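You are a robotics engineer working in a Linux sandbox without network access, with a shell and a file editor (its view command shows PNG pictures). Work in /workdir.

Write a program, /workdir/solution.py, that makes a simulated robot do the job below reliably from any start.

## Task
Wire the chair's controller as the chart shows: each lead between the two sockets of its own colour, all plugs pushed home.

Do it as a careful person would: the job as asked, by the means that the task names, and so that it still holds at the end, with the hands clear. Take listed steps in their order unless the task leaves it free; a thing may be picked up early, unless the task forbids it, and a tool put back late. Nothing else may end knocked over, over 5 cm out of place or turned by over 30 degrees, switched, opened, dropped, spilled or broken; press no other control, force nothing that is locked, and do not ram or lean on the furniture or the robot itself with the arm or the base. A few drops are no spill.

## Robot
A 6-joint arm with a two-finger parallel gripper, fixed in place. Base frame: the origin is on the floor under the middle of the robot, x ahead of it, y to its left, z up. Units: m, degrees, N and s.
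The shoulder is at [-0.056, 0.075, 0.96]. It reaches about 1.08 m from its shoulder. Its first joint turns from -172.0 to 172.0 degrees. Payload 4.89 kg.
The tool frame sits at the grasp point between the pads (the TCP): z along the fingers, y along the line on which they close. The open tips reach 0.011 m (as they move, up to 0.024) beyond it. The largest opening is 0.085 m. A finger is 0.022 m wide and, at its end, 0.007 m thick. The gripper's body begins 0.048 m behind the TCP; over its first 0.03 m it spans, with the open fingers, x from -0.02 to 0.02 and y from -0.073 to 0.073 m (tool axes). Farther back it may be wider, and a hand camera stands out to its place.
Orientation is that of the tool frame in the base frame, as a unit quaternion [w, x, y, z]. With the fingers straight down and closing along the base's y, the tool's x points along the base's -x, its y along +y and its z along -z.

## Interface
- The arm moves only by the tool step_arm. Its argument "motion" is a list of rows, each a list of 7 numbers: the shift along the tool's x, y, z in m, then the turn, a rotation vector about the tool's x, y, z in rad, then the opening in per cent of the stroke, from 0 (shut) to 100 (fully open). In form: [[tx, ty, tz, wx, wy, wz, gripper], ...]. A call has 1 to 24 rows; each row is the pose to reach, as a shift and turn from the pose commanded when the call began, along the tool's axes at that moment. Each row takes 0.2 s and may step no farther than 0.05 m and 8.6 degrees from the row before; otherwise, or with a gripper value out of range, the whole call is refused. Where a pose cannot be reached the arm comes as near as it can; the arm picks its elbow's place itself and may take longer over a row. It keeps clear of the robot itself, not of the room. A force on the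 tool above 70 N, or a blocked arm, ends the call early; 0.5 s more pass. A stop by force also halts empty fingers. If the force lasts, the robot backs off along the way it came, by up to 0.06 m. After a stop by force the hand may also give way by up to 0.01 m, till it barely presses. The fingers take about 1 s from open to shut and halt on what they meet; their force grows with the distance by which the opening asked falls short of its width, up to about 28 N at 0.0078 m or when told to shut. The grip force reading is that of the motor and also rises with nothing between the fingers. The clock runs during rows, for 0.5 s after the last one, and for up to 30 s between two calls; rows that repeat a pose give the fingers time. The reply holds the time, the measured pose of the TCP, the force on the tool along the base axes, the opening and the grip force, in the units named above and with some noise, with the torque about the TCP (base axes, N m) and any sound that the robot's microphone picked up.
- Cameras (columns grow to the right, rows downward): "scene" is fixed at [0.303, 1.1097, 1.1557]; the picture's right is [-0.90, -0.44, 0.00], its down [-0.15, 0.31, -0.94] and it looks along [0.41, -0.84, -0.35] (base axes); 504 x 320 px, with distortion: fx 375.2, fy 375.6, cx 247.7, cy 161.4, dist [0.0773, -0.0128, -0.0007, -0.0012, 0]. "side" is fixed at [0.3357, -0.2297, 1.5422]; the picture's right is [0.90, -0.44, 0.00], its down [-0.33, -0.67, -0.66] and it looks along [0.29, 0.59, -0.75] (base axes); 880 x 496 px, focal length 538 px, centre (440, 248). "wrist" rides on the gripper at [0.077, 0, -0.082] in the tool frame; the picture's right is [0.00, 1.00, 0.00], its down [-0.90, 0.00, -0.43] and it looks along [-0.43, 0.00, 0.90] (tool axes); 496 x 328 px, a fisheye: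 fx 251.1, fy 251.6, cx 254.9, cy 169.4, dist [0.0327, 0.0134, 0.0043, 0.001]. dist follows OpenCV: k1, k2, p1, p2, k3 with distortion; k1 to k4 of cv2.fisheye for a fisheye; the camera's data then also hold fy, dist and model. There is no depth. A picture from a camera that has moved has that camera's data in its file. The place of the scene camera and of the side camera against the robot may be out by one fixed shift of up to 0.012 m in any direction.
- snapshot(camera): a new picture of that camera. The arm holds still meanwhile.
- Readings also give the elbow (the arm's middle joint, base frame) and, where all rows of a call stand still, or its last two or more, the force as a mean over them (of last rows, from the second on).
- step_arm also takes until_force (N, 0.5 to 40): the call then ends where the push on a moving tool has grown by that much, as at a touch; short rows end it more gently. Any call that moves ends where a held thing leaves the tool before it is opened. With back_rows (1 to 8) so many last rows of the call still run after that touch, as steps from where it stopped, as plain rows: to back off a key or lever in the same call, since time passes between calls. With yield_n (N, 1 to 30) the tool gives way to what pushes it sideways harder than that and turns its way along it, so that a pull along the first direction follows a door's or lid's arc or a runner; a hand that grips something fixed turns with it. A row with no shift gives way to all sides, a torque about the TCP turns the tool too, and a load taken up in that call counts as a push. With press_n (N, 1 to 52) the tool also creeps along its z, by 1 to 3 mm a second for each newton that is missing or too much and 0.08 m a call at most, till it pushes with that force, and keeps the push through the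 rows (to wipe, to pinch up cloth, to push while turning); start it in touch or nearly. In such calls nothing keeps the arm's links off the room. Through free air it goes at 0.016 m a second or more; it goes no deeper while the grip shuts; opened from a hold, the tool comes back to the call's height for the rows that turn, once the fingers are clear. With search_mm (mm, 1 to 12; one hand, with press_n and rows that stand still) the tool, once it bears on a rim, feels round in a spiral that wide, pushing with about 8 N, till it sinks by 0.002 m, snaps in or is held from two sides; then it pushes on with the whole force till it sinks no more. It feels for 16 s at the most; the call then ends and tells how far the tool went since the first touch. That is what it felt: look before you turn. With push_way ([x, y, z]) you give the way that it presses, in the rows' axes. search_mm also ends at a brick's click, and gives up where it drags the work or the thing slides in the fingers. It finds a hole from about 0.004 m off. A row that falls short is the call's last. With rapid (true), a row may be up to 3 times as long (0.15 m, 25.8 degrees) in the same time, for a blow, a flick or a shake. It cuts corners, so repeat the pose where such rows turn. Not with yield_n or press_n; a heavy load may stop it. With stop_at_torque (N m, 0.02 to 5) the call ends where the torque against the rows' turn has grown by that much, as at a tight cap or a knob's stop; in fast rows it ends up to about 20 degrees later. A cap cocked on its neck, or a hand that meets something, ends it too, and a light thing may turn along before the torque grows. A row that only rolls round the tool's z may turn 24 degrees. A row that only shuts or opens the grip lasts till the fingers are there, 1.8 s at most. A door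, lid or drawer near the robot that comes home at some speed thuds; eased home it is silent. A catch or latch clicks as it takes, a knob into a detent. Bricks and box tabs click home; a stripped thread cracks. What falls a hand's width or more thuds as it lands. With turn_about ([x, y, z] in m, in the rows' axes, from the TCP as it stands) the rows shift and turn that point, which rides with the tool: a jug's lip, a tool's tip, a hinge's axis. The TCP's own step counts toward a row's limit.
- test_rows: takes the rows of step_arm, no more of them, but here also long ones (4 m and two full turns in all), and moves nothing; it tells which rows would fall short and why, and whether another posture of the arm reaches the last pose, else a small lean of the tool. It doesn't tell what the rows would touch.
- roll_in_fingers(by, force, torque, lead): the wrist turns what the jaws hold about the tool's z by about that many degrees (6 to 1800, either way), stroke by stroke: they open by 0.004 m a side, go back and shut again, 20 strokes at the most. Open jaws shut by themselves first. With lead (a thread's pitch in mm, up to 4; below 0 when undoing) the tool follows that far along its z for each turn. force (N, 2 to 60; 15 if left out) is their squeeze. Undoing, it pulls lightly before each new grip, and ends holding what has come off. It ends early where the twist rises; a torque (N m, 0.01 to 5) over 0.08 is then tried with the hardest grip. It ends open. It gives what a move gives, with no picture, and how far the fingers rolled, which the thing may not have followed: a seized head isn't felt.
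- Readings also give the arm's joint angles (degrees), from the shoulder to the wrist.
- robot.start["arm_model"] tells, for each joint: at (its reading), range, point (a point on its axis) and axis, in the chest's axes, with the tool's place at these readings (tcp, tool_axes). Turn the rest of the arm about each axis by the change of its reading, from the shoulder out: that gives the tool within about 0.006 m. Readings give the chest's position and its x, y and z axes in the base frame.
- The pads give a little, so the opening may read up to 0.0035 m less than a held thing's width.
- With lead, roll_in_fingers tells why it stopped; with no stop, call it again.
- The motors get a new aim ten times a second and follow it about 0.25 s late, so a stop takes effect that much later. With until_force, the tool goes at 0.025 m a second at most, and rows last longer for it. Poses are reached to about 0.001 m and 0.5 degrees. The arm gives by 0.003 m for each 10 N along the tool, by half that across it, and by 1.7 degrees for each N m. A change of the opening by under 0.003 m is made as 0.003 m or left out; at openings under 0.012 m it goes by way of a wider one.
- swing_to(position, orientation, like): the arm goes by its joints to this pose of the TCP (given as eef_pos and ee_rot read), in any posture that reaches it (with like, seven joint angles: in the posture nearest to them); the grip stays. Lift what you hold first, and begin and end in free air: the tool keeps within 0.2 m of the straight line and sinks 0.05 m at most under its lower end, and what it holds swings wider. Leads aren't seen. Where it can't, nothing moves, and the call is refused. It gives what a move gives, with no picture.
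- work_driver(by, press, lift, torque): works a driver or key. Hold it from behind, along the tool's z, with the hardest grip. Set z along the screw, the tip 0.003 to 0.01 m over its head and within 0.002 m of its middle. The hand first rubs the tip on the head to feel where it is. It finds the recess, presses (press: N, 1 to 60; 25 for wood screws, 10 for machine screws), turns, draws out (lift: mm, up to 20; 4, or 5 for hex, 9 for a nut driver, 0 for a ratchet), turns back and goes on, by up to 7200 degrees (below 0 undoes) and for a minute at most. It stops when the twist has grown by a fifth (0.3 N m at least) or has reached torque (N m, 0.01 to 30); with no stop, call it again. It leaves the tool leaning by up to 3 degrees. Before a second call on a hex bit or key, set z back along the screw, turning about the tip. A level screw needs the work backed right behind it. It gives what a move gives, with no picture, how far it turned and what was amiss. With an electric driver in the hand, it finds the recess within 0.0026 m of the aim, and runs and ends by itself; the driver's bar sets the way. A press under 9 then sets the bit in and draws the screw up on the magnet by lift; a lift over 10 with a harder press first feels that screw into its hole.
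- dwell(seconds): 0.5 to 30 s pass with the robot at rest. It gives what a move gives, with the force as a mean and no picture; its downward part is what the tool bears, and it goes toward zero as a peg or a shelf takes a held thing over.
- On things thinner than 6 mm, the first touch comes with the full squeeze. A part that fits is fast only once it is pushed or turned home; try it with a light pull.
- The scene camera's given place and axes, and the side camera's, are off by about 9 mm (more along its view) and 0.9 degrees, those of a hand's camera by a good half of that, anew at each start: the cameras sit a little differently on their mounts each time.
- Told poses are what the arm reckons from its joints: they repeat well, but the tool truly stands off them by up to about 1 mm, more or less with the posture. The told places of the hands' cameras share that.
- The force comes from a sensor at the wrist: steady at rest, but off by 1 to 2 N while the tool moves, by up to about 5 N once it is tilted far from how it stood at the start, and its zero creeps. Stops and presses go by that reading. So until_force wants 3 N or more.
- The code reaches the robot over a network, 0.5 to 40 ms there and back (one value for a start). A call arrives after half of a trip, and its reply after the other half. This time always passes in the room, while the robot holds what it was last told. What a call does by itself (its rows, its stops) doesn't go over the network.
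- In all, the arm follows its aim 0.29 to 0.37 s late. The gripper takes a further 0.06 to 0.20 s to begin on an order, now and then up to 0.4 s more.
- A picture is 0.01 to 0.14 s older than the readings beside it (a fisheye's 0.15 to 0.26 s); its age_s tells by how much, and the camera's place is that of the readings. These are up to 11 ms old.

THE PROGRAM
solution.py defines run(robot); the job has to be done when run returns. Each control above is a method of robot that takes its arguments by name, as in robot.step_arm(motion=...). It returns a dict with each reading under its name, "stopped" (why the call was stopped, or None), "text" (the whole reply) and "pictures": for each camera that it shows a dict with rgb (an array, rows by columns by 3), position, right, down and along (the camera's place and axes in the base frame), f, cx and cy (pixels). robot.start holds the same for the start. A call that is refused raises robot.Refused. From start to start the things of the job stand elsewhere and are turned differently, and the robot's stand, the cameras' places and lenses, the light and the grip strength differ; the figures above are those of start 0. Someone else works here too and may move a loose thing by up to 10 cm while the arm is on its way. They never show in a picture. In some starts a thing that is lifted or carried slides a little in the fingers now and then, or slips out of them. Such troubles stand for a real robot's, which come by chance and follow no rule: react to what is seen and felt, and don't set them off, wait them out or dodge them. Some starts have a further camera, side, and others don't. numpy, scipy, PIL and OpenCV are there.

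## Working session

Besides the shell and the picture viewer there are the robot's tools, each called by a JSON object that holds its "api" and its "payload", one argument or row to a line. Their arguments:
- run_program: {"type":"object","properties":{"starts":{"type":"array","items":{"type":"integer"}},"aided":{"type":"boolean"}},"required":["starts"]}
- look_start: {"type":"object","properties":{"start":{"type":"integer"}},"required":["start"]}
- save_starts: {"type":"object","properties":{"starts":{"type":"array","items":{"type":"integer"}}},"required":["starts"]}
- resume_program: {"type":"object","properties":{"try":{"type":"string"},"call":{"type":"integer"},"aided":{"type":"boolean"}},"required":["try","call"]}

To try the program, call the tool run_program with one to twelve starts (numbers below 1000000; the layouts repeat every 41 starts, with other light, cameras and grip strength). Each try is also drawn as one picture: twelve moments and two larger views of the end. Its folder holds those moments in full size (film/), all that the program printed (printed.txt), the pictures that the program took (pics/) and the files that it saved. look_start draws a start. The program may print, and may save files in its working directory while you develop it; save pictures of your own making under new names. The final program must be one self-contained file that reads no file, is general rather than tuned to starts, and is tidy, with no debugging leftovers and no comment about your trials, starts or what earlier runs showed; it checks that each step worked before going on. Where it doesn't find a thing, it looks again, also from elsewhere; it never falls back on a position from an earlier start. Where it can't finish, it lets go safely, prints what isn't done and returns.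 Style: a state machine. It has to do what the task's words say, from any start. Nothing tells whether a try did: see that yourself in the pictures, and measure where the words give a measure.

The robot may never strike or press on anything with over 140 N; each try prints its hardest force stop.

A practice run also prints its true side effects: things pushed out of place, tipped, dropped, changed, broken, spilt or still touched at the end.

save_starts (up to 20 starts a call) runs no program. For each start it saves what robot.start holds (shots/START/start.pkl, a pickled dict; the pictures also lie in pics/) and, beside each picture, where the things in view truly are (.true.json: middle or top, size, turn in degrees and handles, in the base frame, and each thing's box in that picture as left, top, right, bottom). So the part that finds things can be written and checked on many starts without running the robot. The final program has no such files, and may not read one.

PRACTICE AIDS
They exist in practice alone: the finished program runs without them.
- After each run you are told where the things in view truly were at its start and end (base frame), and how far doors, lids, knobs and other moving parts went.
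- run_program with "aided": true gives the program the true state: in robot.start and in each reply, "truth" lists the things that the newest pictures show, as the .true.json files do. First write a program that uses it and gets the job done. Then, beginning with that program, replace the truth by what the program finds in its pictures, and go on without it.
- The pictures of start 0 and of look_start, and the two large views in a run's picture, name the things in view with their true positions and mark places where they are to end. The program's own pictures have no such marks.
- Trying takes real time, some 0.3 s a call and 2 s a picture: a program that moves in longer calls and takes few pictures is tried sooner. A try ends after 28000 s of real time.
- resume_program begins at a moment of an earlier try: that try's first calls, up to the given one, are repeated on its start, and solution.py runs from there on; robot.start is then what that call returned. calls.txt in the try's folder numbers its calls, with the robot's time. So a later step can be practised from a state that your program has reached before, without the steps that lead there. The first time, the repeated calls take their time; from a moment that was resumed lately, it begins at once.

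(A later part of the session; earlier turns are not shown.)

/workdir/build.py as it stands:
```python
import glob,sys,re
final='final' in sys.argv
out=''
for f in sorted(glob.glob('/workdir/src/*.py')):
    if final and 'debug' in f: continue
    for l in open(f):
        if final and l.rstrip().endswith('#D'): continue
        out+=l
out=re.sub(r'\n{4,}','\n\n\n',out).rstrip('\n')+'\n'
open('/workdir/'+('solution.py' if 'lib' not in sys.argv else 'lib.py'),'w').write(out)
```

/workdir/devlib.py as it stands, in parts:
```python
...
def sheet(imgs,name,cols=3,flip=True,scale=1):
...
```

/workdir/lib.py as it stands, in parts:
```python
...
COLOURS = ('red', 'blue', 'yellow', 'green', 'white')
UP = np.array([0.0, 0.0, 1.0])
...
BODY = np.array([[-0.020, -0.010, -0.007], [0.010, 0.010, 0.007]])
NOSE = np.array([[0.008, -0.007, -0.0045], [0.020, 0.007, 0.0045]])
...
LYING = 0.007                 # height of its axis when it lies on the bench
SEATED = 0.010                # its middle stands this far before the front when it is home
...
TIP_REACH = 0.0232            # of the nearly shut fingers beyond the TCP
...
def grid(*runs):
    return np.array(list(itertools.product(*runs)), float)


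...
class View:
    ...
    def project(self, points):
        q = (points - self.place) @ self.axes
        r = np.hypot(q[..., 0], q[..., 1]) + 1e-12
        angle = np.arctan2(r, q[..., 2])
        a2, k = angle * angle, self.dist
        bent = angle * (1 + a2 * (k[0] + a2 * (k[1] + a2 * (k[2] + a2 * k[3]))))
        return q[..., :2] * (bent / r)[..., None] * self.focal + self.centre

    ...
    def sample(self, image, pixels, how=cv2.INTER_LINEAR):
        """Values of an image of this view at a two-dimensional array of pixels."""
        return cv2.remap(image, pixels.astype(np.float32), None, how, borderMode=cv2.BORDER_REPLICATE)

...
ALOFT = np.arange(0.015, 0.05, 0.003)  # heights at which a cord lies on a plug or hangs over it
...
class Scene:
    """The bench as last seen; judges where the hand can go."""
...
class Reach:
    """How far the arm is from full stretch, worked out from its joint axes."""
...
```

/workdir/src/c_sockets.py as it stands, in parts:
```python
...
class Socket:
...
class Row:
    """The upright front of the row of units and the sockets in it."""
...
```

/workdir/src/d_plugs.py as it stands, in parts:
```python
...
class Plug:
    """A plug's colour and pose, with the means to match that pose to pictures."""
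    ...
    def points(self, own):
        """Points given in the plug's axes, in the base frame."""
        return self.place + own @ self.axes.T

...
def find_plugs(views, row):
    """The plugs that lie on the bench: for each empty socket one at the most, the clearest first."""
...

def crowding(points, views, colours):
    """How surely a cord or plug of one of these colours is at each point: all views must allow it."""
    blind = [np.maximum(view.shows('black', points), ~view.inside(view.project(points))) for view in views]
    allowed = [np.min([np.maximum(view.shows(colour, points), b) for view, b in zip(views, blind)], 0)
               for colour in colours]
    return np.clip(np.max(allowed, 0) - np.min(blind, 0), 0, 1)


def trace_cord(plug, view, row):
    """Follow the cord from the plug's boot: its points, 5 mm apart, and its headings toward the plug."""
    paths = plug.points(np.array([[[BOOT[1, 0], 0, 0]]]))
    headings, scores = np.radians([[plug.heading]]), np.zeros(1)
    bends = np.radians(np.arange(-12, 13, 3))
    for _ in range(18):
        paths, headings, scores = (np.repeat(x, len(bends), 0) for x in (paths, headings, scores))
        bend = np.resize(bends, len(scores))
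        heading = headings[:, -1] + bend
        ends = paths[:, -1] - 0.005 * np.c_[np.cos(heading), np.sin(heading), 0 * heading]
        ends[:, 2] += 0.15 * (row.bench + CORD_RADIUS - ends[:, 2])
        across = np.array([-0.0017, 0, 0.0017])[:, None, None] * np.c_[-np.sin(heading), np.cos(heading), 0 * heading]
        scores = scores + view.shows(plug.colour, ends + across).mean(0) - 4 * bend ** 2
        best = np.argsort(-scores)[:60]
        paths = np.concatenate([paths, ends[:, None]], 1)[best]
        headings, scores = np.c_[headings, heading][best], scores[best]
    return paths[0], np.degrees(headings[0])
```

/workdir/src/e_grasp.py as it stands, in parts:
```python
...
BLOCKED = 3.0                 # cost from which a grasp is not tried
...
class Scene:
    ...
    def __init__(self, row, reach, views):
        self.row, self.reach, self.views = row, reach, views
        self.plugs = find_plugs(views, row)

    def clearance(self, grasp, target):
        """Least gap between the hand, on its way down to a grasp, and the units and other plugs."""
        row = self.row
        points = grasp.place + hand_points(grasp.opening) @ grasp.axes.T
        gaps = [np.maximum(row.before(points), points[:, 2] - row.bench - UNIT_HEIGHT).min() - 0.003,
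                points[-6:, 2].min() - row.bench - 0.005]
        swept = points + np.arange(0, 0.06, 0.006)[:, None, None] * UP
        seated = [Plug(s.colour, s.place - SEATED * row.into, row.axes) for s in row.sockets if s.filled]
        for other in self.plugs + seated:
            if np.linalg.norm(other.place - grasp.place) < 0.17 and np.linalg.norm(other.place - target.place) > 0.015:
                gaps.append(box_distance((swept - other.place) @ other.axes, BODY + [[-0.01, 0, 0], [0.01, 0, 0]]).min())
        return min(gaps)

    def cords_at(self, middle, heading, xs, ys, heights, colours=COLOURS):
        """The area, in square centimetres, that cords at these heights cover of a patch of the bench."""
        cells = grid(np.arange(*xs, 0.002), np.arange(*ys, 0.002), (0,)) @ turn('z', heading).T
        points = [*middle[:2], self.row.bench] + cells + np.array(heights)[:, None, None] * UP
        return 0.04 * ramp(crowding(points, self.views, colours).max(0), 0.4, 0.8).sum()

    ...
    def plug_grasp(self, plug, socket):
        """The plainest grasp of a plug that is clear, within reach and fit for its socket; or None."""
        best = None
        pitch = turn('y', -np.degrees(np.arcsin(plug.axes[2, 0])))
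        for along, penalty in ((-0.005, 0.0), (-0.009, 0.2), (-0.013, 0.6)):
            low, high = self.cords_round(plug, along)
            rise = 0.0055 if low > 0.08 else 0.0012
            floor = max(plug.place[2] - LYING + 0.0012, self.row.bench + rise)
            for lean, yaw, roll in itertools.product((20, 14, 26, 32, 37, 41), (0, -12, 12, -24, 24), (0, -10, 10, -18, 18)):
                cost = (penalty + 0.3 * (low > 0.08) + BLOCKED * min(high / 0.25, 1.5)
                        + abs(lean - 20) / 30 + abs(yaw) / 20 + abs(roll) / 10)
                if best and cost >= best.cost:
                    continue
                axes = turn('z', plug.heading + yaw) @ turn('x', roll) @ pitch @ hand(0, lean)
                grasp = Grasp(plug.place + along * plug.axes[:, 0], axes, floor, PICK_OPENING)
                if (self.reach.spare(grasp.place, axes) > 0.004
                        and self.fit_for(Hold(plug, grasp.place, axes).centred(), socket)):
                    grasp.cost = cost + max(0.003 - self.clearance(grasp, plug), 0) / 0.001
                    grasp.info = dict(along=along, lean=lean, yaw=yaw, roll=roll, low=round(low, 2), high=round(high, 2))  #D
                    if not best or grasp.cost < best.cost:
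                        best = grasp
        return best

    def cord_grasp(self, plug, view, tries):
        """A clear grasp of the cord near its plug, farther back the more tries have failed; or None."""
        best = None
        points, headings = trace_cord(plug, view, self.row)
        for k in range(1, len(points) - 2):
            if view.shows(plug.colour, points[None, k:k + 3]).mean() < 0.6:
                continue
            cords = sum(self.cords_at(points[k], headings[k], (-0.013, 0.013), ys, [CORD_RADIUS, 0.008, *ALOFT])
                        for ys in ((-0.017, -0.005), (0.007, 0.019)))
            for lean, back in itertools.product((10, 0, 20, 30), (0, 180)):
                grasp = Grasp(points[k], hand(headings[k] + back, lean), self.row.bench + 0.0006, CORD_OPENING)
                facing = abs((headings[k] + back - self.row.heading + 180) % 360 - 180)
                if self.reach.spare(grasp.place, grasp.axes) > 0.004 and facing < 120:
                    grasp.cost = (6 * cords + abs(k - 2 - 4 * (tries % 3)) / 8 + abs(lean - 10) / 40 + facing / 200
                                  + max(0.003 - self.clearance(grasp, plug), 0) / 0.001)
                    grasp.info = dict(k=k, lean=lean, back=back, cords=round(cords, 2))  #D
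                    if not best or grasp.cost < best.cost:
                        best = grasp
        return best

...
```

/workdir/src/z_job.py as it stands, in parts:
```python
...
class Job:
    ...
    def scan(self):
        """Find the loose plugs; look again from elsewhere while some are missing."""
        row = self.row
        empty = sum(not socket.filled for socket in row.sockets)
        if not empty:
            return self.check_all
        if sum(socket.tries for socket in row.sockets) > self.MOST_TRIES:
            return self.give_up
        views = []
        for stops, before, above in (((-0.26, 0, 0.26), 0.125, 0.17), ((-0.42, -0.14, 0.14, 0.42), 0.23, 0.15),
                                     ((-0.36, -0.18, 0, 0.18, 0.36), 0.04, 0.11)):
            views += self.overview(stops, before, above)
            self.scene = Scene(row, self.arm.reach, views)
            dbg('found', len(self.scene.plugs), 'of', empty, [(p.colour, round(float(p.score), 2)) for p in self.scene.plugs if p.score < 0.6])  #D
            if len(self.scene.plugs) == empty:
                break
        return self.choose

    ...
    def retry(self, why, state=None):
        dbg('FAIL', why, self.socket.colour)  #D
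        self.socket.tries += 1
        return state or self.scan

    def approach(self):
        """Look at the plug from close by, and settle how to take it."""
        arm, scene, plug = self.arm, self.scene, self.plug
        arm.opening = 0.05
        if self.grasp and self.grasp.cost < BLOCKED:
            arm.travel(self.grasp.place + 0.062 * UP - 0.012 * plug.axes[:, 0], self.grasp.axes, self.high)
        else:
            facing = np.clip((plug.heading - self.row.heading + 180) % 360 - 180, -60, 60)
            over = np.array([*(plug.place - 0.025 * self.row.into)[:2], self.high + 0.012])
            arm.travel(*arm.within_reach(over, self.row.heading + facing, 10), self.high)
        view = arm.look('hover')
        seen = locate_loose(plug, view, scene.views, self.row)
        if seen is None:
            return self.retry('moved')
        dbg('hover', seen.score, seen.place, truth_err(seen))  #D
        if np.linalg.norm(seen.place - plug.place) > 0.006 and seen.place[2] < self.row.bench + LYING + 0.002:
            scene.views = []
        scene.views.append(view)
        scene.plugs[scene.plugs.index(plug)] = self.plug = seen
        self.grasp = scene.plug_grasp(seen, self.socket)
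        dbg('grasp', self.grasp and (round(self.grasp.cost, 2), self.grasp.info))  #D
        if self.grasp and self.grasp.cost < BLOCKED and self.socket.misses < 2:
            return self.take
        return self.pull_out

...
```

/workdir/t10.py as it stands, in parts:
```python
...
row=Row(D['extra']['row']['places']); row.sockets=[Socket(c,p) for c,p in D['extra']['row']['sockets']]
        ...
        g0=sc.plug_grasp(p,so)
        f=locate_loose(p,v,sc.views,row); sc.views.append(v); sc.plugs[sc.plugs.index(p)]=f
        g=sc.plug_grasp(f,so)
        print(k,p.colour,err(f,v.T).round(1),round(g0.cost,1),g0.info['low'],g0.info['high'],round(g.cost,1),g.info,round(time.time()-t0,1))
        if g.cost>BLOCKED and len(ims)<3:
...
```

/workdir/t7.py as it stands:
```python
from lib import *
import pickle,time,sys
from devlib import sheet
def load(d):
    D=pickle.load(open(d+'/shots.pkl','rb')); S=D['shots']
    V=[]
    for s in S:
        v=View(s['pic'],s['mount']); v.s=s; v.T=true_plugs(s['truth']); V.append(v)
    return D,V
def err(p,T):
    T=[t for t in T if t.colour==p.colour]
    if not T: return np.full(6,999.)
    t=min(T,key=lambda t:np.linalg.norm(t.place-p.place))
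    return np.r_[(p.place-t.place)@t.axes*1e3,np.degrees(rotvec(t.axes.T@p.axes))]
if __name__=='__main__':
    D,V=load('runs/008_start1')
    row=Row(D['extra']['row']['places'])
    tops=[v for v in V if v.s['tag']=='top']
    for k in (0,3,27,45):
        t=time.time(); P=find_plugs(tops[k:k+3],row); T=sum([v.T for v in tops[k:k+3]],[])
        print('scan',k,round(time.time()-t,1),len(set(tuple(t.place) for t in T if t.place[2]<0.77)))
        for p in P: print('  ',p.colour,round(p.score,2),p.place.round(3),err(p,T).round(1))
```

View /workdir/tmp/a.png

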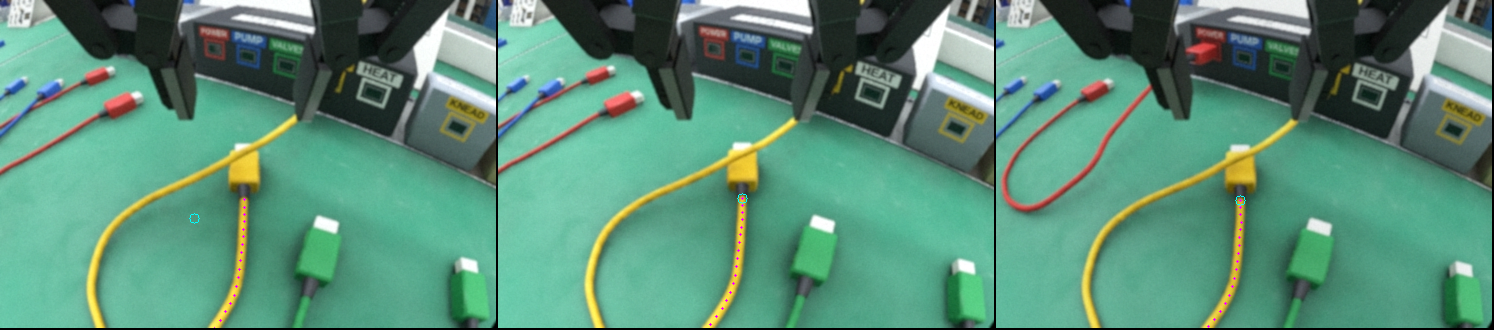

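```bash
cd /workdir && python3 - <<'EOF'
s=open('src/d_plugs.py').read()
a=s.index('def crowding'); b=s.index('def trace_cord')
s=s[:a]+'''def cord_maps(view, plugs):
    """For each colour, where a view allows a cord of it and where it positively shows one."""
    shown = np.stack([view.maps[colour] for colour in COLOURS], -1)
    allowed = np.maximum(shown, view.maps['black'][..., None])
    for plug in plugs:
        for box, ink in ((BODY, plug.colour), (NOSE, 'white')):
            corners = view.project(plug.points(grid(*(box + [[-0.0015], [0.0015]]).T)))
            hull = cv2.convexHull(np.clip(corners, -999, 999).round().astype(np.int32))
            shown[..., COLOURS.index(ink)] *= cv2.fillConvexPoly(np.ones(shown.shape[:2], np.uint8), hull, 0)
    return allowed, shown


'''+s[b:]
open('src/d_plugs.py','w').write(s)
s=open('src/e_grasp.py').read()
s=s.replace('''        self.row, self.reach, self.views = row, reach, views
        self.plugs = find_plugs(views, row)
''','''        self.row, self.reach = row, reach
        self.plugs = find_plugs(views, row)
        self.seated = [Plug(s.colour, s.place - SEATED * row.into, row.axes) for s in row.sockets if s.filled]
        self.views, self.maps = [], []
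        for view in views:
            self.add(view)

    def add(self, view):
        self.views.append(view)
        self.maps.append(cord_maps(view, self.plugs + self.seated))

    def crowding(self, points, colours):
        """How surely a cord is at each point: one view must show it and all must allow it."""
        wanted = [COLOURS.index(colour) for colour in colours]
        allowed, shown = 1.0, 0.0
        for view, maps in zip(self.views, self.maps):
            pixels = view.project(points)
            inside = view.inside(pixels)[..., None]
            if inside.any():
                allows, shows = (view.sample(image, pixels, cv2.INTER_NEAREST)[..., wanted] for image in maps)
                allowed, shown = np.minimum(allowed, np.where(inside, allows, 1)), np.maximum(shown, shows * inside)
        return (np.minimum(allowed, shown) * np.ones(points.shape[:-1] + (1,))).max(-1)
''')
s=s.replace("        seated = [Plug(s.colour, s.place - SEATED * row.into, row.axes) for s in row.sockets if s.filled]\n        for other in self.plugs + seated:","        for other in self.plugs + self.seated:")
s=s.replace("crowding(points, self.views, colours)","self.crowding(points, colours)")
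s=s.replace("low=round(low, 2), high=round(high, 2)","low=round(float(low), 2), high=round(float(high), 2)").replace("cords=round(cords, 2)","cords=round(float(cords), 2)")
open('src/e_grasp.py','w').write(s)
s=open('src/z_job.py').read()
s=s.replace('''        if np.linalg.norm(seen.place - plug.place) > 0.006 and seen.place[2] < self.row.bench + LYING + 0.002:
            scene.views = []
        scene.views.append(view)
        scene.plugs[scene.plugs.index(plug)] = self.plug = seen
''','''        if np.linalg.norm(seen.place - plug.place) > 0.006 and seen.place[2] < self.row.bench + LYING + 0.002:
            return self.retry('moved')
        scene.plugs[scene.plugs.index(plug)] = self.plug = seen
        scene.add(view)
''')
s=s.replace("        if self.grasp and self.grasp.cost < BLOCKED:\n            arm.travel","        if self.grasp:\n            arm.travel")
s=s.replace("((-0.26, 0, 0.26), 0.125, 0.17)","((-0.3, -0.1, 0.1, 0.3), 0.125, 0.17)")
open('src/z_job.py','w').write(s)
EOF
python3 build.py lib; python3 build.py; sed -i 's/sc.views.append(v); sc.plugs\[sc.plugs.index(p)\]=f/sc.plugs[sc.plugs.index(p)]=f; sc.add(v)/; s/round(g.cost,1),g.info,/round(g.cost,1),g.info["low"],g.info["high"],/; /seat/d; /so=min(row.sockets/d' t10.py; sed -i '/^        tip=v.s\[.place.\]+TIP_REACH\*v.s\[.axes.\]\[:,2\]$/d' t10.py; python3 t10.py
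```

```text
13 yellow [ 0.5  1.2  0.3 -0.5  0.4  0. ] 0.0 0.0 0.0 0.0 0.0 0.0 3.1
20 yellow [ 0.4  0.5  0.1 -0.1 -0.2 -0.3] 4.8 0.18 1.58 4.5 0.0 1.55 3.5
   cord 0.40380856358474887 {'k': 4, 'lean': 10, 'back': 0, 'cords': 0.0} [-0.054  0.003  0.   ] 3.7
25 yellow [1.2 1.1 0.1 0.4 0.  0. ] 4.8 0.18 1.72 4.5 0.01 1.58 3.3
   cord 0.3805067420185698 {'k': 4, 'lean': 10, 'back': 0, 'cords': 0.0} [-0.025 -0.016  0.   ] 3.5
30 red [-0.2  1.1 -0.1 -0.4  0.1 -0.6] 4.5 0.05 1.35 1.2 0.0 0.08 3.6
38 red [ 0.4  1.1 -0.   0.1  0.3 -0.6] 4.5 0.02 0.66 2.2 0.0 0.16 3.5
46 yellow [ 0.5  0.7 -0.  -0.3  0.4  0.3] 4.5 0.02 1.72 4.5 0.0 1.5 3.3
   cord 0.5070039112410032 {'k': 5, 'lean': 10, 'back': 0, 'cords': 0.0} [-0.054  0.001  0.   ] 3.5
51 red [ 0.1  0.9 -0.  -0.   0.5 -0.5] 4.8 0.1 0.66 1.9 0.03 0.14 3.1
59 green [ 1.1  0.9 -0.3 -0.1 -1.   0.5] 0.0 0.0 0.0 0.0 0.0 0.0 3.0
67 green [ 0.5  0.6 -0.3  0.1 -0.4  0.1] 0.0 0.0 0.0 0.0 0.0 0.0 3.0
75 blue [ 0.2  1.2 -0.2 -0.3 -0.3  0.1] 0.6 0.0 0.0 0.6 0.0 0.0 2.3
83 blue [ 1.7  0.8 -0.1 -0.9 -0.7 -0.3] 0.6 0.0 0.0 0.6 0.0 0.0 2.2
91 blue [ 1.4 -0.1 -0.2 -0.6 -0.1 -0.4] 0.6 0.0 0.0 0.6 0.0 0.0 2.1
99 white [0.2 1.3 0.4 0.1 0.6 0.1] 0.0 0.0 0.0 0.0 0.0 0.0 1.5
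105 white [ 0.5  1.2  0.4 -0.3  0.4 -0.2] 0.0 0.01 0.0 0.0 0.0 0.0 1.6
113 white [-0.4  0.5  0.3 -0.9  0.4 -0.2] 1.2 0.0 0.1 0.0 0.03 0.0 1.7
120 yellow [ 1.   0.7 -0.3 -0.2 -0.1 -0.3] 4.8 0.09 1.44 4.5 0.0 1.37 1.0
125 yellow [ 0.4  0.8 -0.3 -0.7  0.2  0.2] 4.5 0.02 1.02 4.5 0.0 1.5 1.1
130 yellow [ 1.4  2.5 -0.4 -0.1 -0.   4.1] 4.8 0.13 1.29 4.5 0.0 1.63 1.2
135 yellow [ 0.8  2.7 -0.4 -0.1  0.3  4.6] 4.5 0.01 1.21 4.5 0.0 1.68 1.0
140 yellow [ 0.5  0.8 -0.1 -1.  -0.2 -0.3] 4.5 0.03 0.98 4.5 0.0 1.7 1.1
```

```bash
cd /workdir && cat > t11.py <<'EOF'
from t8 import *
D,V=load('runs/008_start1')
row=Row(D['extra']['row']['places']); row.sockets=[Socket(c,p) for c,p in D['extra']['row']['sockets']]
reach=Reach(pickle.load(open('shots/1/start.pkl','rb')))
ims=[]
for k in (30,38):
        v=V[k]
        T=sum([w.T for w in V[k-3:k]],[])
        for s in row.sockets: s.filled=any(np.linalg.norm(t.place-s.place)<0.015 for t in T)
        sc=Scene(row,reach,V[k-3:k])
        tip=v.s['place']+TIP_REACH*v.s['axes'][:,2]-0.06*UP
        p=min(sc.plugs,key=lambda t:np.linalg.norm(t.place-tip))
        g=grid(np.arange(-.017,.007,.002),np.arange(-.023,.025,.002),ALOFT-0.007); pts=p.points(g)[None]
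        for c in COLOURS:
            o=sc.crowding(pts,[c])[0]>0.5
            if c==p.colour: o&=abs(g[:,1])>0.0125
            if o.any(): print(k,c,o.sum(),g[o].min(0),g[o].max(0)); bad=pts[0][o]
        for w in sc.views+[v]:
            px=w.project(p.place)
            if not w.inside(px,-20): continue
            im=w.image.astype(np.uint8).copy()
            for x in w.project(bad).round().astype(int): 
                if w.inside(x): im[x[1],x[0]]=(0,255,255)
            ims.append(cv2.getRectSubPix(im,(130,130),tuple(map(float,px+[0,20]))))
sheet(ims,'tmp/a.png',6,scale=2)
EOF
python3 t11.py
```

```text
30 white 46 [-0.017 -0.015  0.008] [0.005 0.011 0.032]
38 white 17 [-0.015 -0.001  0.017] [0.005 0.005 0.029]
```

View /workdir/tmp/a.png

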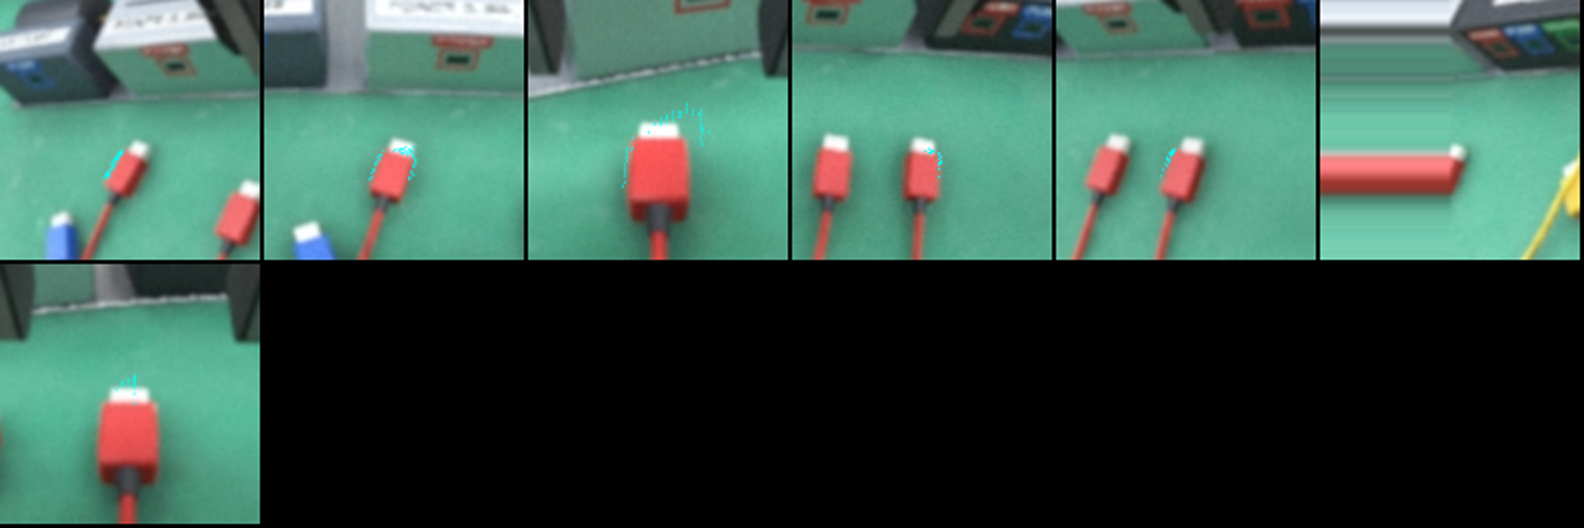

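```bash
cd /workdir && wc -l src/*.py && cat src/a_base.py src/b_view.py
```

```text
   79 src/a_base.py
   65 src/b_view.py
  222 src/c_sockets.py
  244 src/d_plugs.py
  200 src/e_grasp.py
  102 src/f_arm.py
   41 src/y_debug.py
  379 src/z_job.py
 1332 total
"""Wire the chair's controller: plug every lead into the two sockets of its colour.

Only the wrist camera is used. The socket frames serve as landmarks that fix both the
sockets' places and the camera's true mount. Plugs are found by colour and located by
fitting a shape model. The job itself is the state machine in class Job.
"""
import itertools

import cv2
import numpy as np
from scipy import ndimage
from scipy.optimize import least_squares, linear_sum_assignment
from scipy.spatial.transform import Rotation

COLOURS = ('red', 'blue', 'yellow', 'green', 'white')
UP = np.array([0.0, 0.0, 1.0])

# The work, in metres.
BENCH_GUESS = 0.74            # rough height of the bench, for the first look only
SOCKET_HEIGHT = 0.0423        # socket axis over the bench
UNIT_HEIGHT = 0.085           # no unit stands taller over the bench
FRAME = (0.026, 0.022, 0.003)  # coloured frame round a socket: width, height, stroke
LABEL_FOOT = 0.0128           # where the label begins, over the socket's axis

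# A plug, in its own axes: x toward the nose, y to its left, z up, from the middle of its length.
BODY = np.array([[-0.020, -0.010, -0.007], [0.010, 0.010, 0.007]])
NOSE = np.array([[0.008, -0.007, -0.0045], [0.020, 0.007, 0.0045]])
ROUNDING = (0.0024, 0.0016)    # of the body's and the nose's edges
BOOT = np.array([[-0.020, 0.0045], [-0.030, 0.0031]])  # black cone behind the body: x, radius
CORD_RADIUS = 0.0024
PLUG_WIDTH = 0.020
LYING = 0.007                 # height of its axis when it lies on the bench
SEATED = 0.010                # its middle stands this far before the front when it is home
CORD_LENGTH = 0.38

# The gripper, in metres.
STROKE = 0.085
FINGER_WIDTH = 0.022
FINGER_THICKNESS = 0.007
TIP_REACH = 0.0232            # of the nearly shut fingers beyond the TCP


def unit(v):
    return v / (np.linalg.norm(v, axis=-1, keepdims=True) + 1e-12)


def turn(axis, degrees):
    return Rotation.from_euler(axis, degrees, degrees=True).as_matrix()


def rotvec(R):
    return Rotation.from_matrix(R).as_rotvec()


def from_rotvec(w):
    return Rotation.from_rotvec(w).as_matrix()


def hand(heading, lean):
    """Tool axes with the fingers down, leaning forward; the camera is on the near side."""
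    return turn('z', heading) @ turn('y', -lean) @ np.diag([-1.0, 1.0, -1.0])


def heading_of(direction):
    return float(np.degrees(np.arctan2(direction[1], direction[0])))




def box_distance(points, box):
    """Distance of points from a box, less than zero inside it."""
    out = np.maximum(box[0] - points, points - box[1])
    return np.linalg.norm(np.maximum(out, 0), axis=-1) + np.minimum(out.max(-1), 0)


def grid(*runs):
    return np.array(list(itertools.product(*runs)), float)


# ---------------------------------------------------------------- pictures

def ramp(x, zero, one):
    return np.clip((x - zero) / (one - zero), 0, 1)


def colour_maps(image):
    """How well each pixel fits each lead's colour, or black, judged against the bench's green."""
    pixels = image[::3, ::3].reshape(-1, 3)
    red, green, blue = pixels.T
    bench = pixels[(green > 1.25 * red) & (green > 1.05 * blue) & (green > 50)]
    bench = np.median(bench, 0) if len(bench) > 200 else np.array([0.75, 1.35, 1.05]) * pixels.mean()
    logs = np.log((cv2.GaussianBlur(image, (0, 0), 0.7) + 3) / (bench + 3).astype(np.float32))
    u, v, light = logs[..., 0] - logs[..., 1], logs[..., 2] - logs[..., 1], logs[..., 1]
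    grey = ramp(u, 0.2, 0.4) * ramp(u, 1.0, 0.8) * ramp(v, -0.12, 0.03) * ramp(v, 0.5, 0.35)
    return {'red': ramp(u, 0.8, 1.1) * ramp(v, -0.5, -0.25),
            'blue': ramp(v, 0.35, 0.55) * ramp(u, 0.6, 0.45),
            'yellow': ramp(v, -0.05, -0.35) * ramp(u, 0.25, 0.5) * ramp(u, 1.3, 1.1),
            'green': ramp(v, -0.07, -0.17) * ramp(u, 0.2, 0.03) * ramp(light, -1.7, -1.3),
            'white': grey * ramp(light, -0.6, -0.25),
            'black': ramp(light, -0.1, -0.4) * ramp(u, 0.0, 0.3) * ramp(u, 1.1, 0.85)
            * ramp(v, -0.3, -0.05) * ramp(v, 0.6, 0.4)}


class View:
    """One picture of the wrist camera with its fisheye model."""

    def __init__(self, picture, mount):
        self.image = np.asarray(picture['rgb'], np.float32)
        self.size = np.array(self.image.shape[1::-1])
        self.focal = np.array([picture['f'], picture['fy']])
        self.centre = np.array([picture['cx'], picture['cy']])
        self.dist = np.asarray(picture['dist'], float)
        u, _, vt = np.linalg.svd(np.array([picture[k] for k in ('right', 'down', 'along')]).T)
        self.told = np.array(picture['position'], float), u @ vt
        self.remount(mount)
        self.maps = colour_maps(self.image)

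    def remount(self, mount):
        """Apply the camera's shift and turn on its mount, both in its own axes."""
        place, axes = self.told
        self.place, self.axes = place + axes @ mount[:3], axes @ from_rotvec(mount[3:])

    def project(self, points):
        q = (points - self.place) @ self.axes
        r = np.hypot(q[..., 0], q[..., 1]) + 1e-12
        angle = np.arctan2(r, q[..., 2])
        a2, k = angle * angle, self.dist
        bent = angle * (1 + a2 * (k[0] + a2 * (k[1] + a2 * (k[2] + a2 * k[3]))))
        return q[..., :2] * (bent / r)[..., None] * self.focal + self.centre

    def inside(self, pixels, margin=1):
        return np.all((pixels >= margin) & (pixels <= self.size - 1 - margin), axis=-1)

    def sample(self, image, pixels, how=cv2.INTER_LINEAR):
        """Values of an image of this view at a two-dimensional array of pixels."""
        return cv2.remap(image, pixels.astype(np.float32), None, how, borderMode=cv2.BORDER_REPLICATE)

    def shows(self, colour, points):
        """How well the picture fits this colour at an array of points; 0 outside the picture."""
        pixels = self.project(points)
        flat = pixels.reshape(-1, pixels.shape[-2], 2)
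        return self.sample(self.maps[colour], flat).reshape(pixels.shape[:-1]) * self.inside(pixels)
```

```bash
cd /workdir && cat src/c_sockets.py
```

```text
# ---------------------------------------------------------------- sockets

# Shares of red, green and blue in the frames' inks.
FRAME_INKS = {'red': (0.53, 0.26, 0.21), 'blue': (0.16, 0.31, 0.53), 'yellow': (0.45, 0.41, 0.14),
              'green': (0.21, 0.53, 0.26), 'white': (0.32, 0.35, 0.33)}


def socket_template(step, rim):
    """Zero-mean pattern of a socket's frame, and the band that it covers: the frame and a rim."""
    width, height, stroke = FRAME
    nu, nv = int((width / 2 + rim) / step) + 1, int((height / 2 + rim) / step) + 1
    u, v = np.meshgrid(np.arange(-nu, nu + 1) * step, np.arange(-nv, nv + 1) * step)
    out = np.maximum(abs(u) - width / 2, abs(v) - height / 2)
    ink = np.clip((stroke / 2 - abs(out + stroke / 2)) / step + 0.5, 0, 1)
    ink = cv2.GaussianBlur(np.maximum(ink, 0.8 * (v > LABEL_FOOT)), (0, 0), 0.7)
    band = np.clip(np.minimum(rim - out, out + stroke + 0.0013) / step + 0.5, 0, 1)
    pattern = (ink - (ink * band).sum() / band.sum()) * band
    return (pattern / np.linalg.norm(pattern)).astype(np.float32), band.astype(np.float32)


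def match_front(view, middle, across, spans, step, rim=0.004):
    """Match the socket's print on an upright plane, within +-spans of the point middle.

    Returns the contrast and the correlation for each place tried, and these places."""
    pattern, band = socket_template(step, rim)
    half_v, half_u = (n // 2 for n in pattern.shape)
    nu, nv = int(spans[0] / step) + half_u, int(spans[1] / step) + half_v
    u, v = np.meshgrid(np.arange(-nu, nu + 1) * step, np.arange(-nv, nv + 1) * step)
    points = middle + u[..., None] * across + v[..., None] * UP
    pixels = view.project(points)
    front = view.sample(view.image, pixels, cv2.INTER_CUBIC) - 100
    front = 1.6 * front - front.mean(-1, keepdims=True)  # hue counts for more than brightness

    def correlate(image, kernel):
        return cv2.matchTemplate(np.ascontiguousarray(image), kernel, cv2.TM_CCORR)

    contrast = np.sqrt(sum(correlate(front[..., k], pattern) ** 2 for k in range(3)))
    spread = correlate((front ** 2).sum(-1), band) - sum(
        correlate(front[..., k], band) ** 2 for k in range(3)) / band.sum()
    whole = correlate(1 - view.inside(pixels).astype(np.float32), band) < 0.5
    score = whole * contrast / np.sqrt(np.maximum(spread, 0) + 30 * band.sum())
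    return contrast, score, points[half_v:-half_v, half_u:-half_u]


def spot_sockets(view, height):
    """Rough places of all that looks like a socket at this height, the best first."""
    spots = []
    for ahead in np.arange(0.15, 0.62, 0.012):
        middle = np.array([view.place[0] + ahead, view.place[1], height])
        _, score, points = match_front(view, middle, np.array([0.0, 1.0, 0.0]),
                                       (min(1.7 * ahead, 0.65), 0.006), 0.0013)
        peaks = (score > 0.62) & (score == ndimage.maximum_filter(score, (21, 21)))
        spots += zip(score[peaks], points[peaks])
    kept = []
    for score, point in sorted(spots, key=lambda s: -s[0]):
        point = view.place + (point - view.place) * (height - view.place[2]) / (point[2] - view.place[2])
        if all(np.linalg.norm(point - other) > 0.03 for _, other in kept):
            kept.append((score, point))
    return kept


def sockets_in_line(spots):
    """The places of those spots that make the best straight row facing the robot."""
    scores = np.array([s for s, _ in spots])
    points = np.array([p for _, p in spots]).reshape(-1, 3)
    best = np.zeros(len(spots), bool)
    for a, b in itertools.combinations(points[:12], 2):
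        way = unit(b - a)
        near = abs((points - a) @ np.cross(way, UP)) < 0.008
        if abs(way[1]) > 0.85 and (scores[near] ** 3).sum() > (scores[best] ** 3).sum():
            best = near
    return points[best]


class Socket:
    def __init__(self, colour, place):
        self.colour, self.place = colour, place
        self.filled = False
        self.tries = self.misses = 0


class Row:
    """The upright front of the row of units and the sockets in it."""

    def __init__(self, places):
        self.places = places
        self.sockets = []
        self.align()

    def align(self):
        self.middle = self.places.mean(0)
        slope = np.polyfit(self.places[:, 1], self.places[:, 0], 1)[0]
        self.into = unit(np.array([1.0, -slope, 0.0]))
        self.across = np.cross(UP, self.into)
        self.heading = heading_of(self.into)
        self.axes = turn('z', self.heading)
        self.bench = self.middle[2] - SOCKET_HEIGHT

    def point(self, across=0.0, before=0.0, above=0.0):
        return self.middle + across * self.across - before * self.into + above * UP

    def before(self, points):
        """Distance of points in front of the units."""
        return (self.middle - points) @ self.into

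    def along(self, points):
        return (points - self.middle) @ self.across

    def collect(self, views):
        """Take as sockets what these close views show of them, at the depth where they agree."""
        scores, eyes, sights, owners = [], [], [], []
        for k, view in enumerate(views):
            spots = []
            for depth in np.arange(-0.03, 0.031, 0.01):
                middle = self.point(self.along(view.place), depth)
                _, score, points = match_front(view, middle, self.across, (0.17, 0.012), 0.001)
                peaks = (score > 0.6) & (score == ndimage.maximum_filter(score, (35, 35)))
                spots += zip(score[peaks], unit(points[peaks] - view.place))
            kept = []
            for score, sight in sorted(spots, key=lambda s: -s[0]):
                if all(np.linalg.norm(sight - other) > 0.1 for other in kept):
                    kept.append(sight)
                    scores.append(score), eyes.append(view.place), sights.append(sight), owners.append(k)
        if not scores:
            return False
        scores, eyes, sights, owners = map(np.array, (scores, eyes, sights, owners))

        def hits(depth):
            return eyes + sights * ((self.before(eyes) - depth) / (sights @ self.into))[:, None]

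        def agreement(depth):
            gaps = np.linalg.norm(hits(depth)[:, None] - hits(depth), axis=-1)
            return (np.exp(-(gaps / 0.004) ** 2) * (owners[:, None] != owners)) @ scores ** 2

        depth = max(np.arange(-0.04, 0.04, 0.001), key=lambda d: agreement(d) @ scores ** 2)
        merit, points = scores ** 2 + agreement(depth), hits(depth)
        level = np.median(points[np.argsort(-merit)[:9], 2])
        places = []
        for k in np.argsort(-merit):
            if abs(points[k, 2] - level) < 0.004 and all(np.linalg.norm(points[k] - p) > 0.03 for p in places):
                places.append(points[k])
        if len(places) < 2 * len(COLOURS):
            return False
        self.places = np.array(places)
        self.align()
        return True

    def find_frame(self, view, place, span):
        """The exact middle of a frame near this place, or None."""
        sight = place - view.place
        if np.linalg.norm(sight) > 0.3 or unit(sight) @ self.into < 0.5:
            return None
        step = 0.00025 if span < 0.004 else 0.0005
        contrast, score, points = match_front(view, place, self.across, (span, span), step, 0.0014)
        fit = contrast * (score > 0.9 * score.max())
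        j, i = np.unravel_index(fit.argmax(), fit.shape)
        if score[j, i] < 0.6 or not (0 < j < fit.shape[0] - 1 and 0 < i < fit.shape[1] - 1):
            return None

        def vertex(a, b, c):
            return step * np.clip(0.5 * (a - c) / min(a + c - 2 * b, -1e-6), -1, 1)

        return (points[j, i] + vertex(*contrast[j, i - 1:i + 2]) * self.across
                + vertex(*contrast[j - 1:j + 2, i]) * UP)

    def adjust(self, views, mount):
        """Fit the sockets' places and the camera's mount (changed in place) to all views.

        Returns the typical misfit in pixels."""
        for span in (0.012, 0.006, 0.002):
            found = [[self.find_frame(view, place, span) for place in self.places] for view in views]
            real = np.any([[f is not None for f in frames] for frames in found], axis=0)
            seen = []
            for view, frames in zip(views, found):
                frames = list(itertools.compress(frames, real))
                which = [k for k, f in enumerate(frames) if f is not None]
                if which:
                    seen.append((view, which, view.project(np.array([frames[k] for k in which]))))
            if len(seen) < 4 or real.sum() < 2 * len(COLOURS):
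                return np.inf
            self.places = self.places[real]

            def misfit(x):
                places = x[6:].reshape(-1, 3)
                errors = []
                for view, which, pixels in seen:
                    view.remount(x[:6])
                    errors.append((view.project(places[which]) - pixels).ravel())
                line = np.polyval(np.polyfit(places[:, 1], places[:, 0], 1), places[:, 1])
                return np.concatenate(errors + [(places[:, 0] - line) / 0.001, x[:3] / 0.02, x[3:6] / 0.03,
                                                (places[:, 2] - places[:, 2].mean()) / 0.001])

            fit = least_squares(misfit, np.r_[mount, self.places.ravel()], loss='soft_l1', f_scale=0.5,
                                x_scale=0.001, max_nfev=25)
            mount[:] = fit.x[:6]
            for view in views:
                view.remount(mount)
            self.places = fit.x[6:].reshape(-1, 3)
            self.align()
        return float(np.median(abs(fit.fun[:2 * sum(len(which) for _, which, _ in seen)])))

    def name_colours(self, views):
        """Give each colour the two sockets whose frames match it best; False if one is doubtful."""
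        width, height, stroke = FRAME
        run = np.linspace(-0.007, 0.007, 8)[:, None]
        ring = np.concatenate([run * UP + side * (width - stroke) / 2 * self.across for side in (-1, 1)]
                              + [run * self.across + side * (height - stroke) / 2 * UP for side in (-1, 1)])
        inks = []
        for place in self.places:
            near = sorted(views, key=lambda v: np.linalg.norm(v.place - place))
            view = next((v for v in near if self.find_frame(v, place, 0.002) is not None), near[0])
            inks.append(np.median(view.sample(view.image, view.project(place + ring[None]))[0], 0))
        shares = np.array(inks) / np.sum(inks, axis=1, keepdims=True)
        wanted = [colour for colour in COLOURS for _ in range(2)]
        misfit = np.linalg.norm(shares[:, None] - [FRAME_INKS[colour] for colour in wanted], axis=-1)
        chosen, named = linear_sum_assignment(misfit)
        self.sockets = [Socket(wanted[n], self.places[k]) for k, n in zip(chosen, named)]
        self.sockets.sort(key=lambda socket: self.along(socket.place))
        dbg('inks', misfit[chosen, named], [s.colour for s in self.sockets])  #D
        return misfit[chosen, named].max() < 0.17
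```

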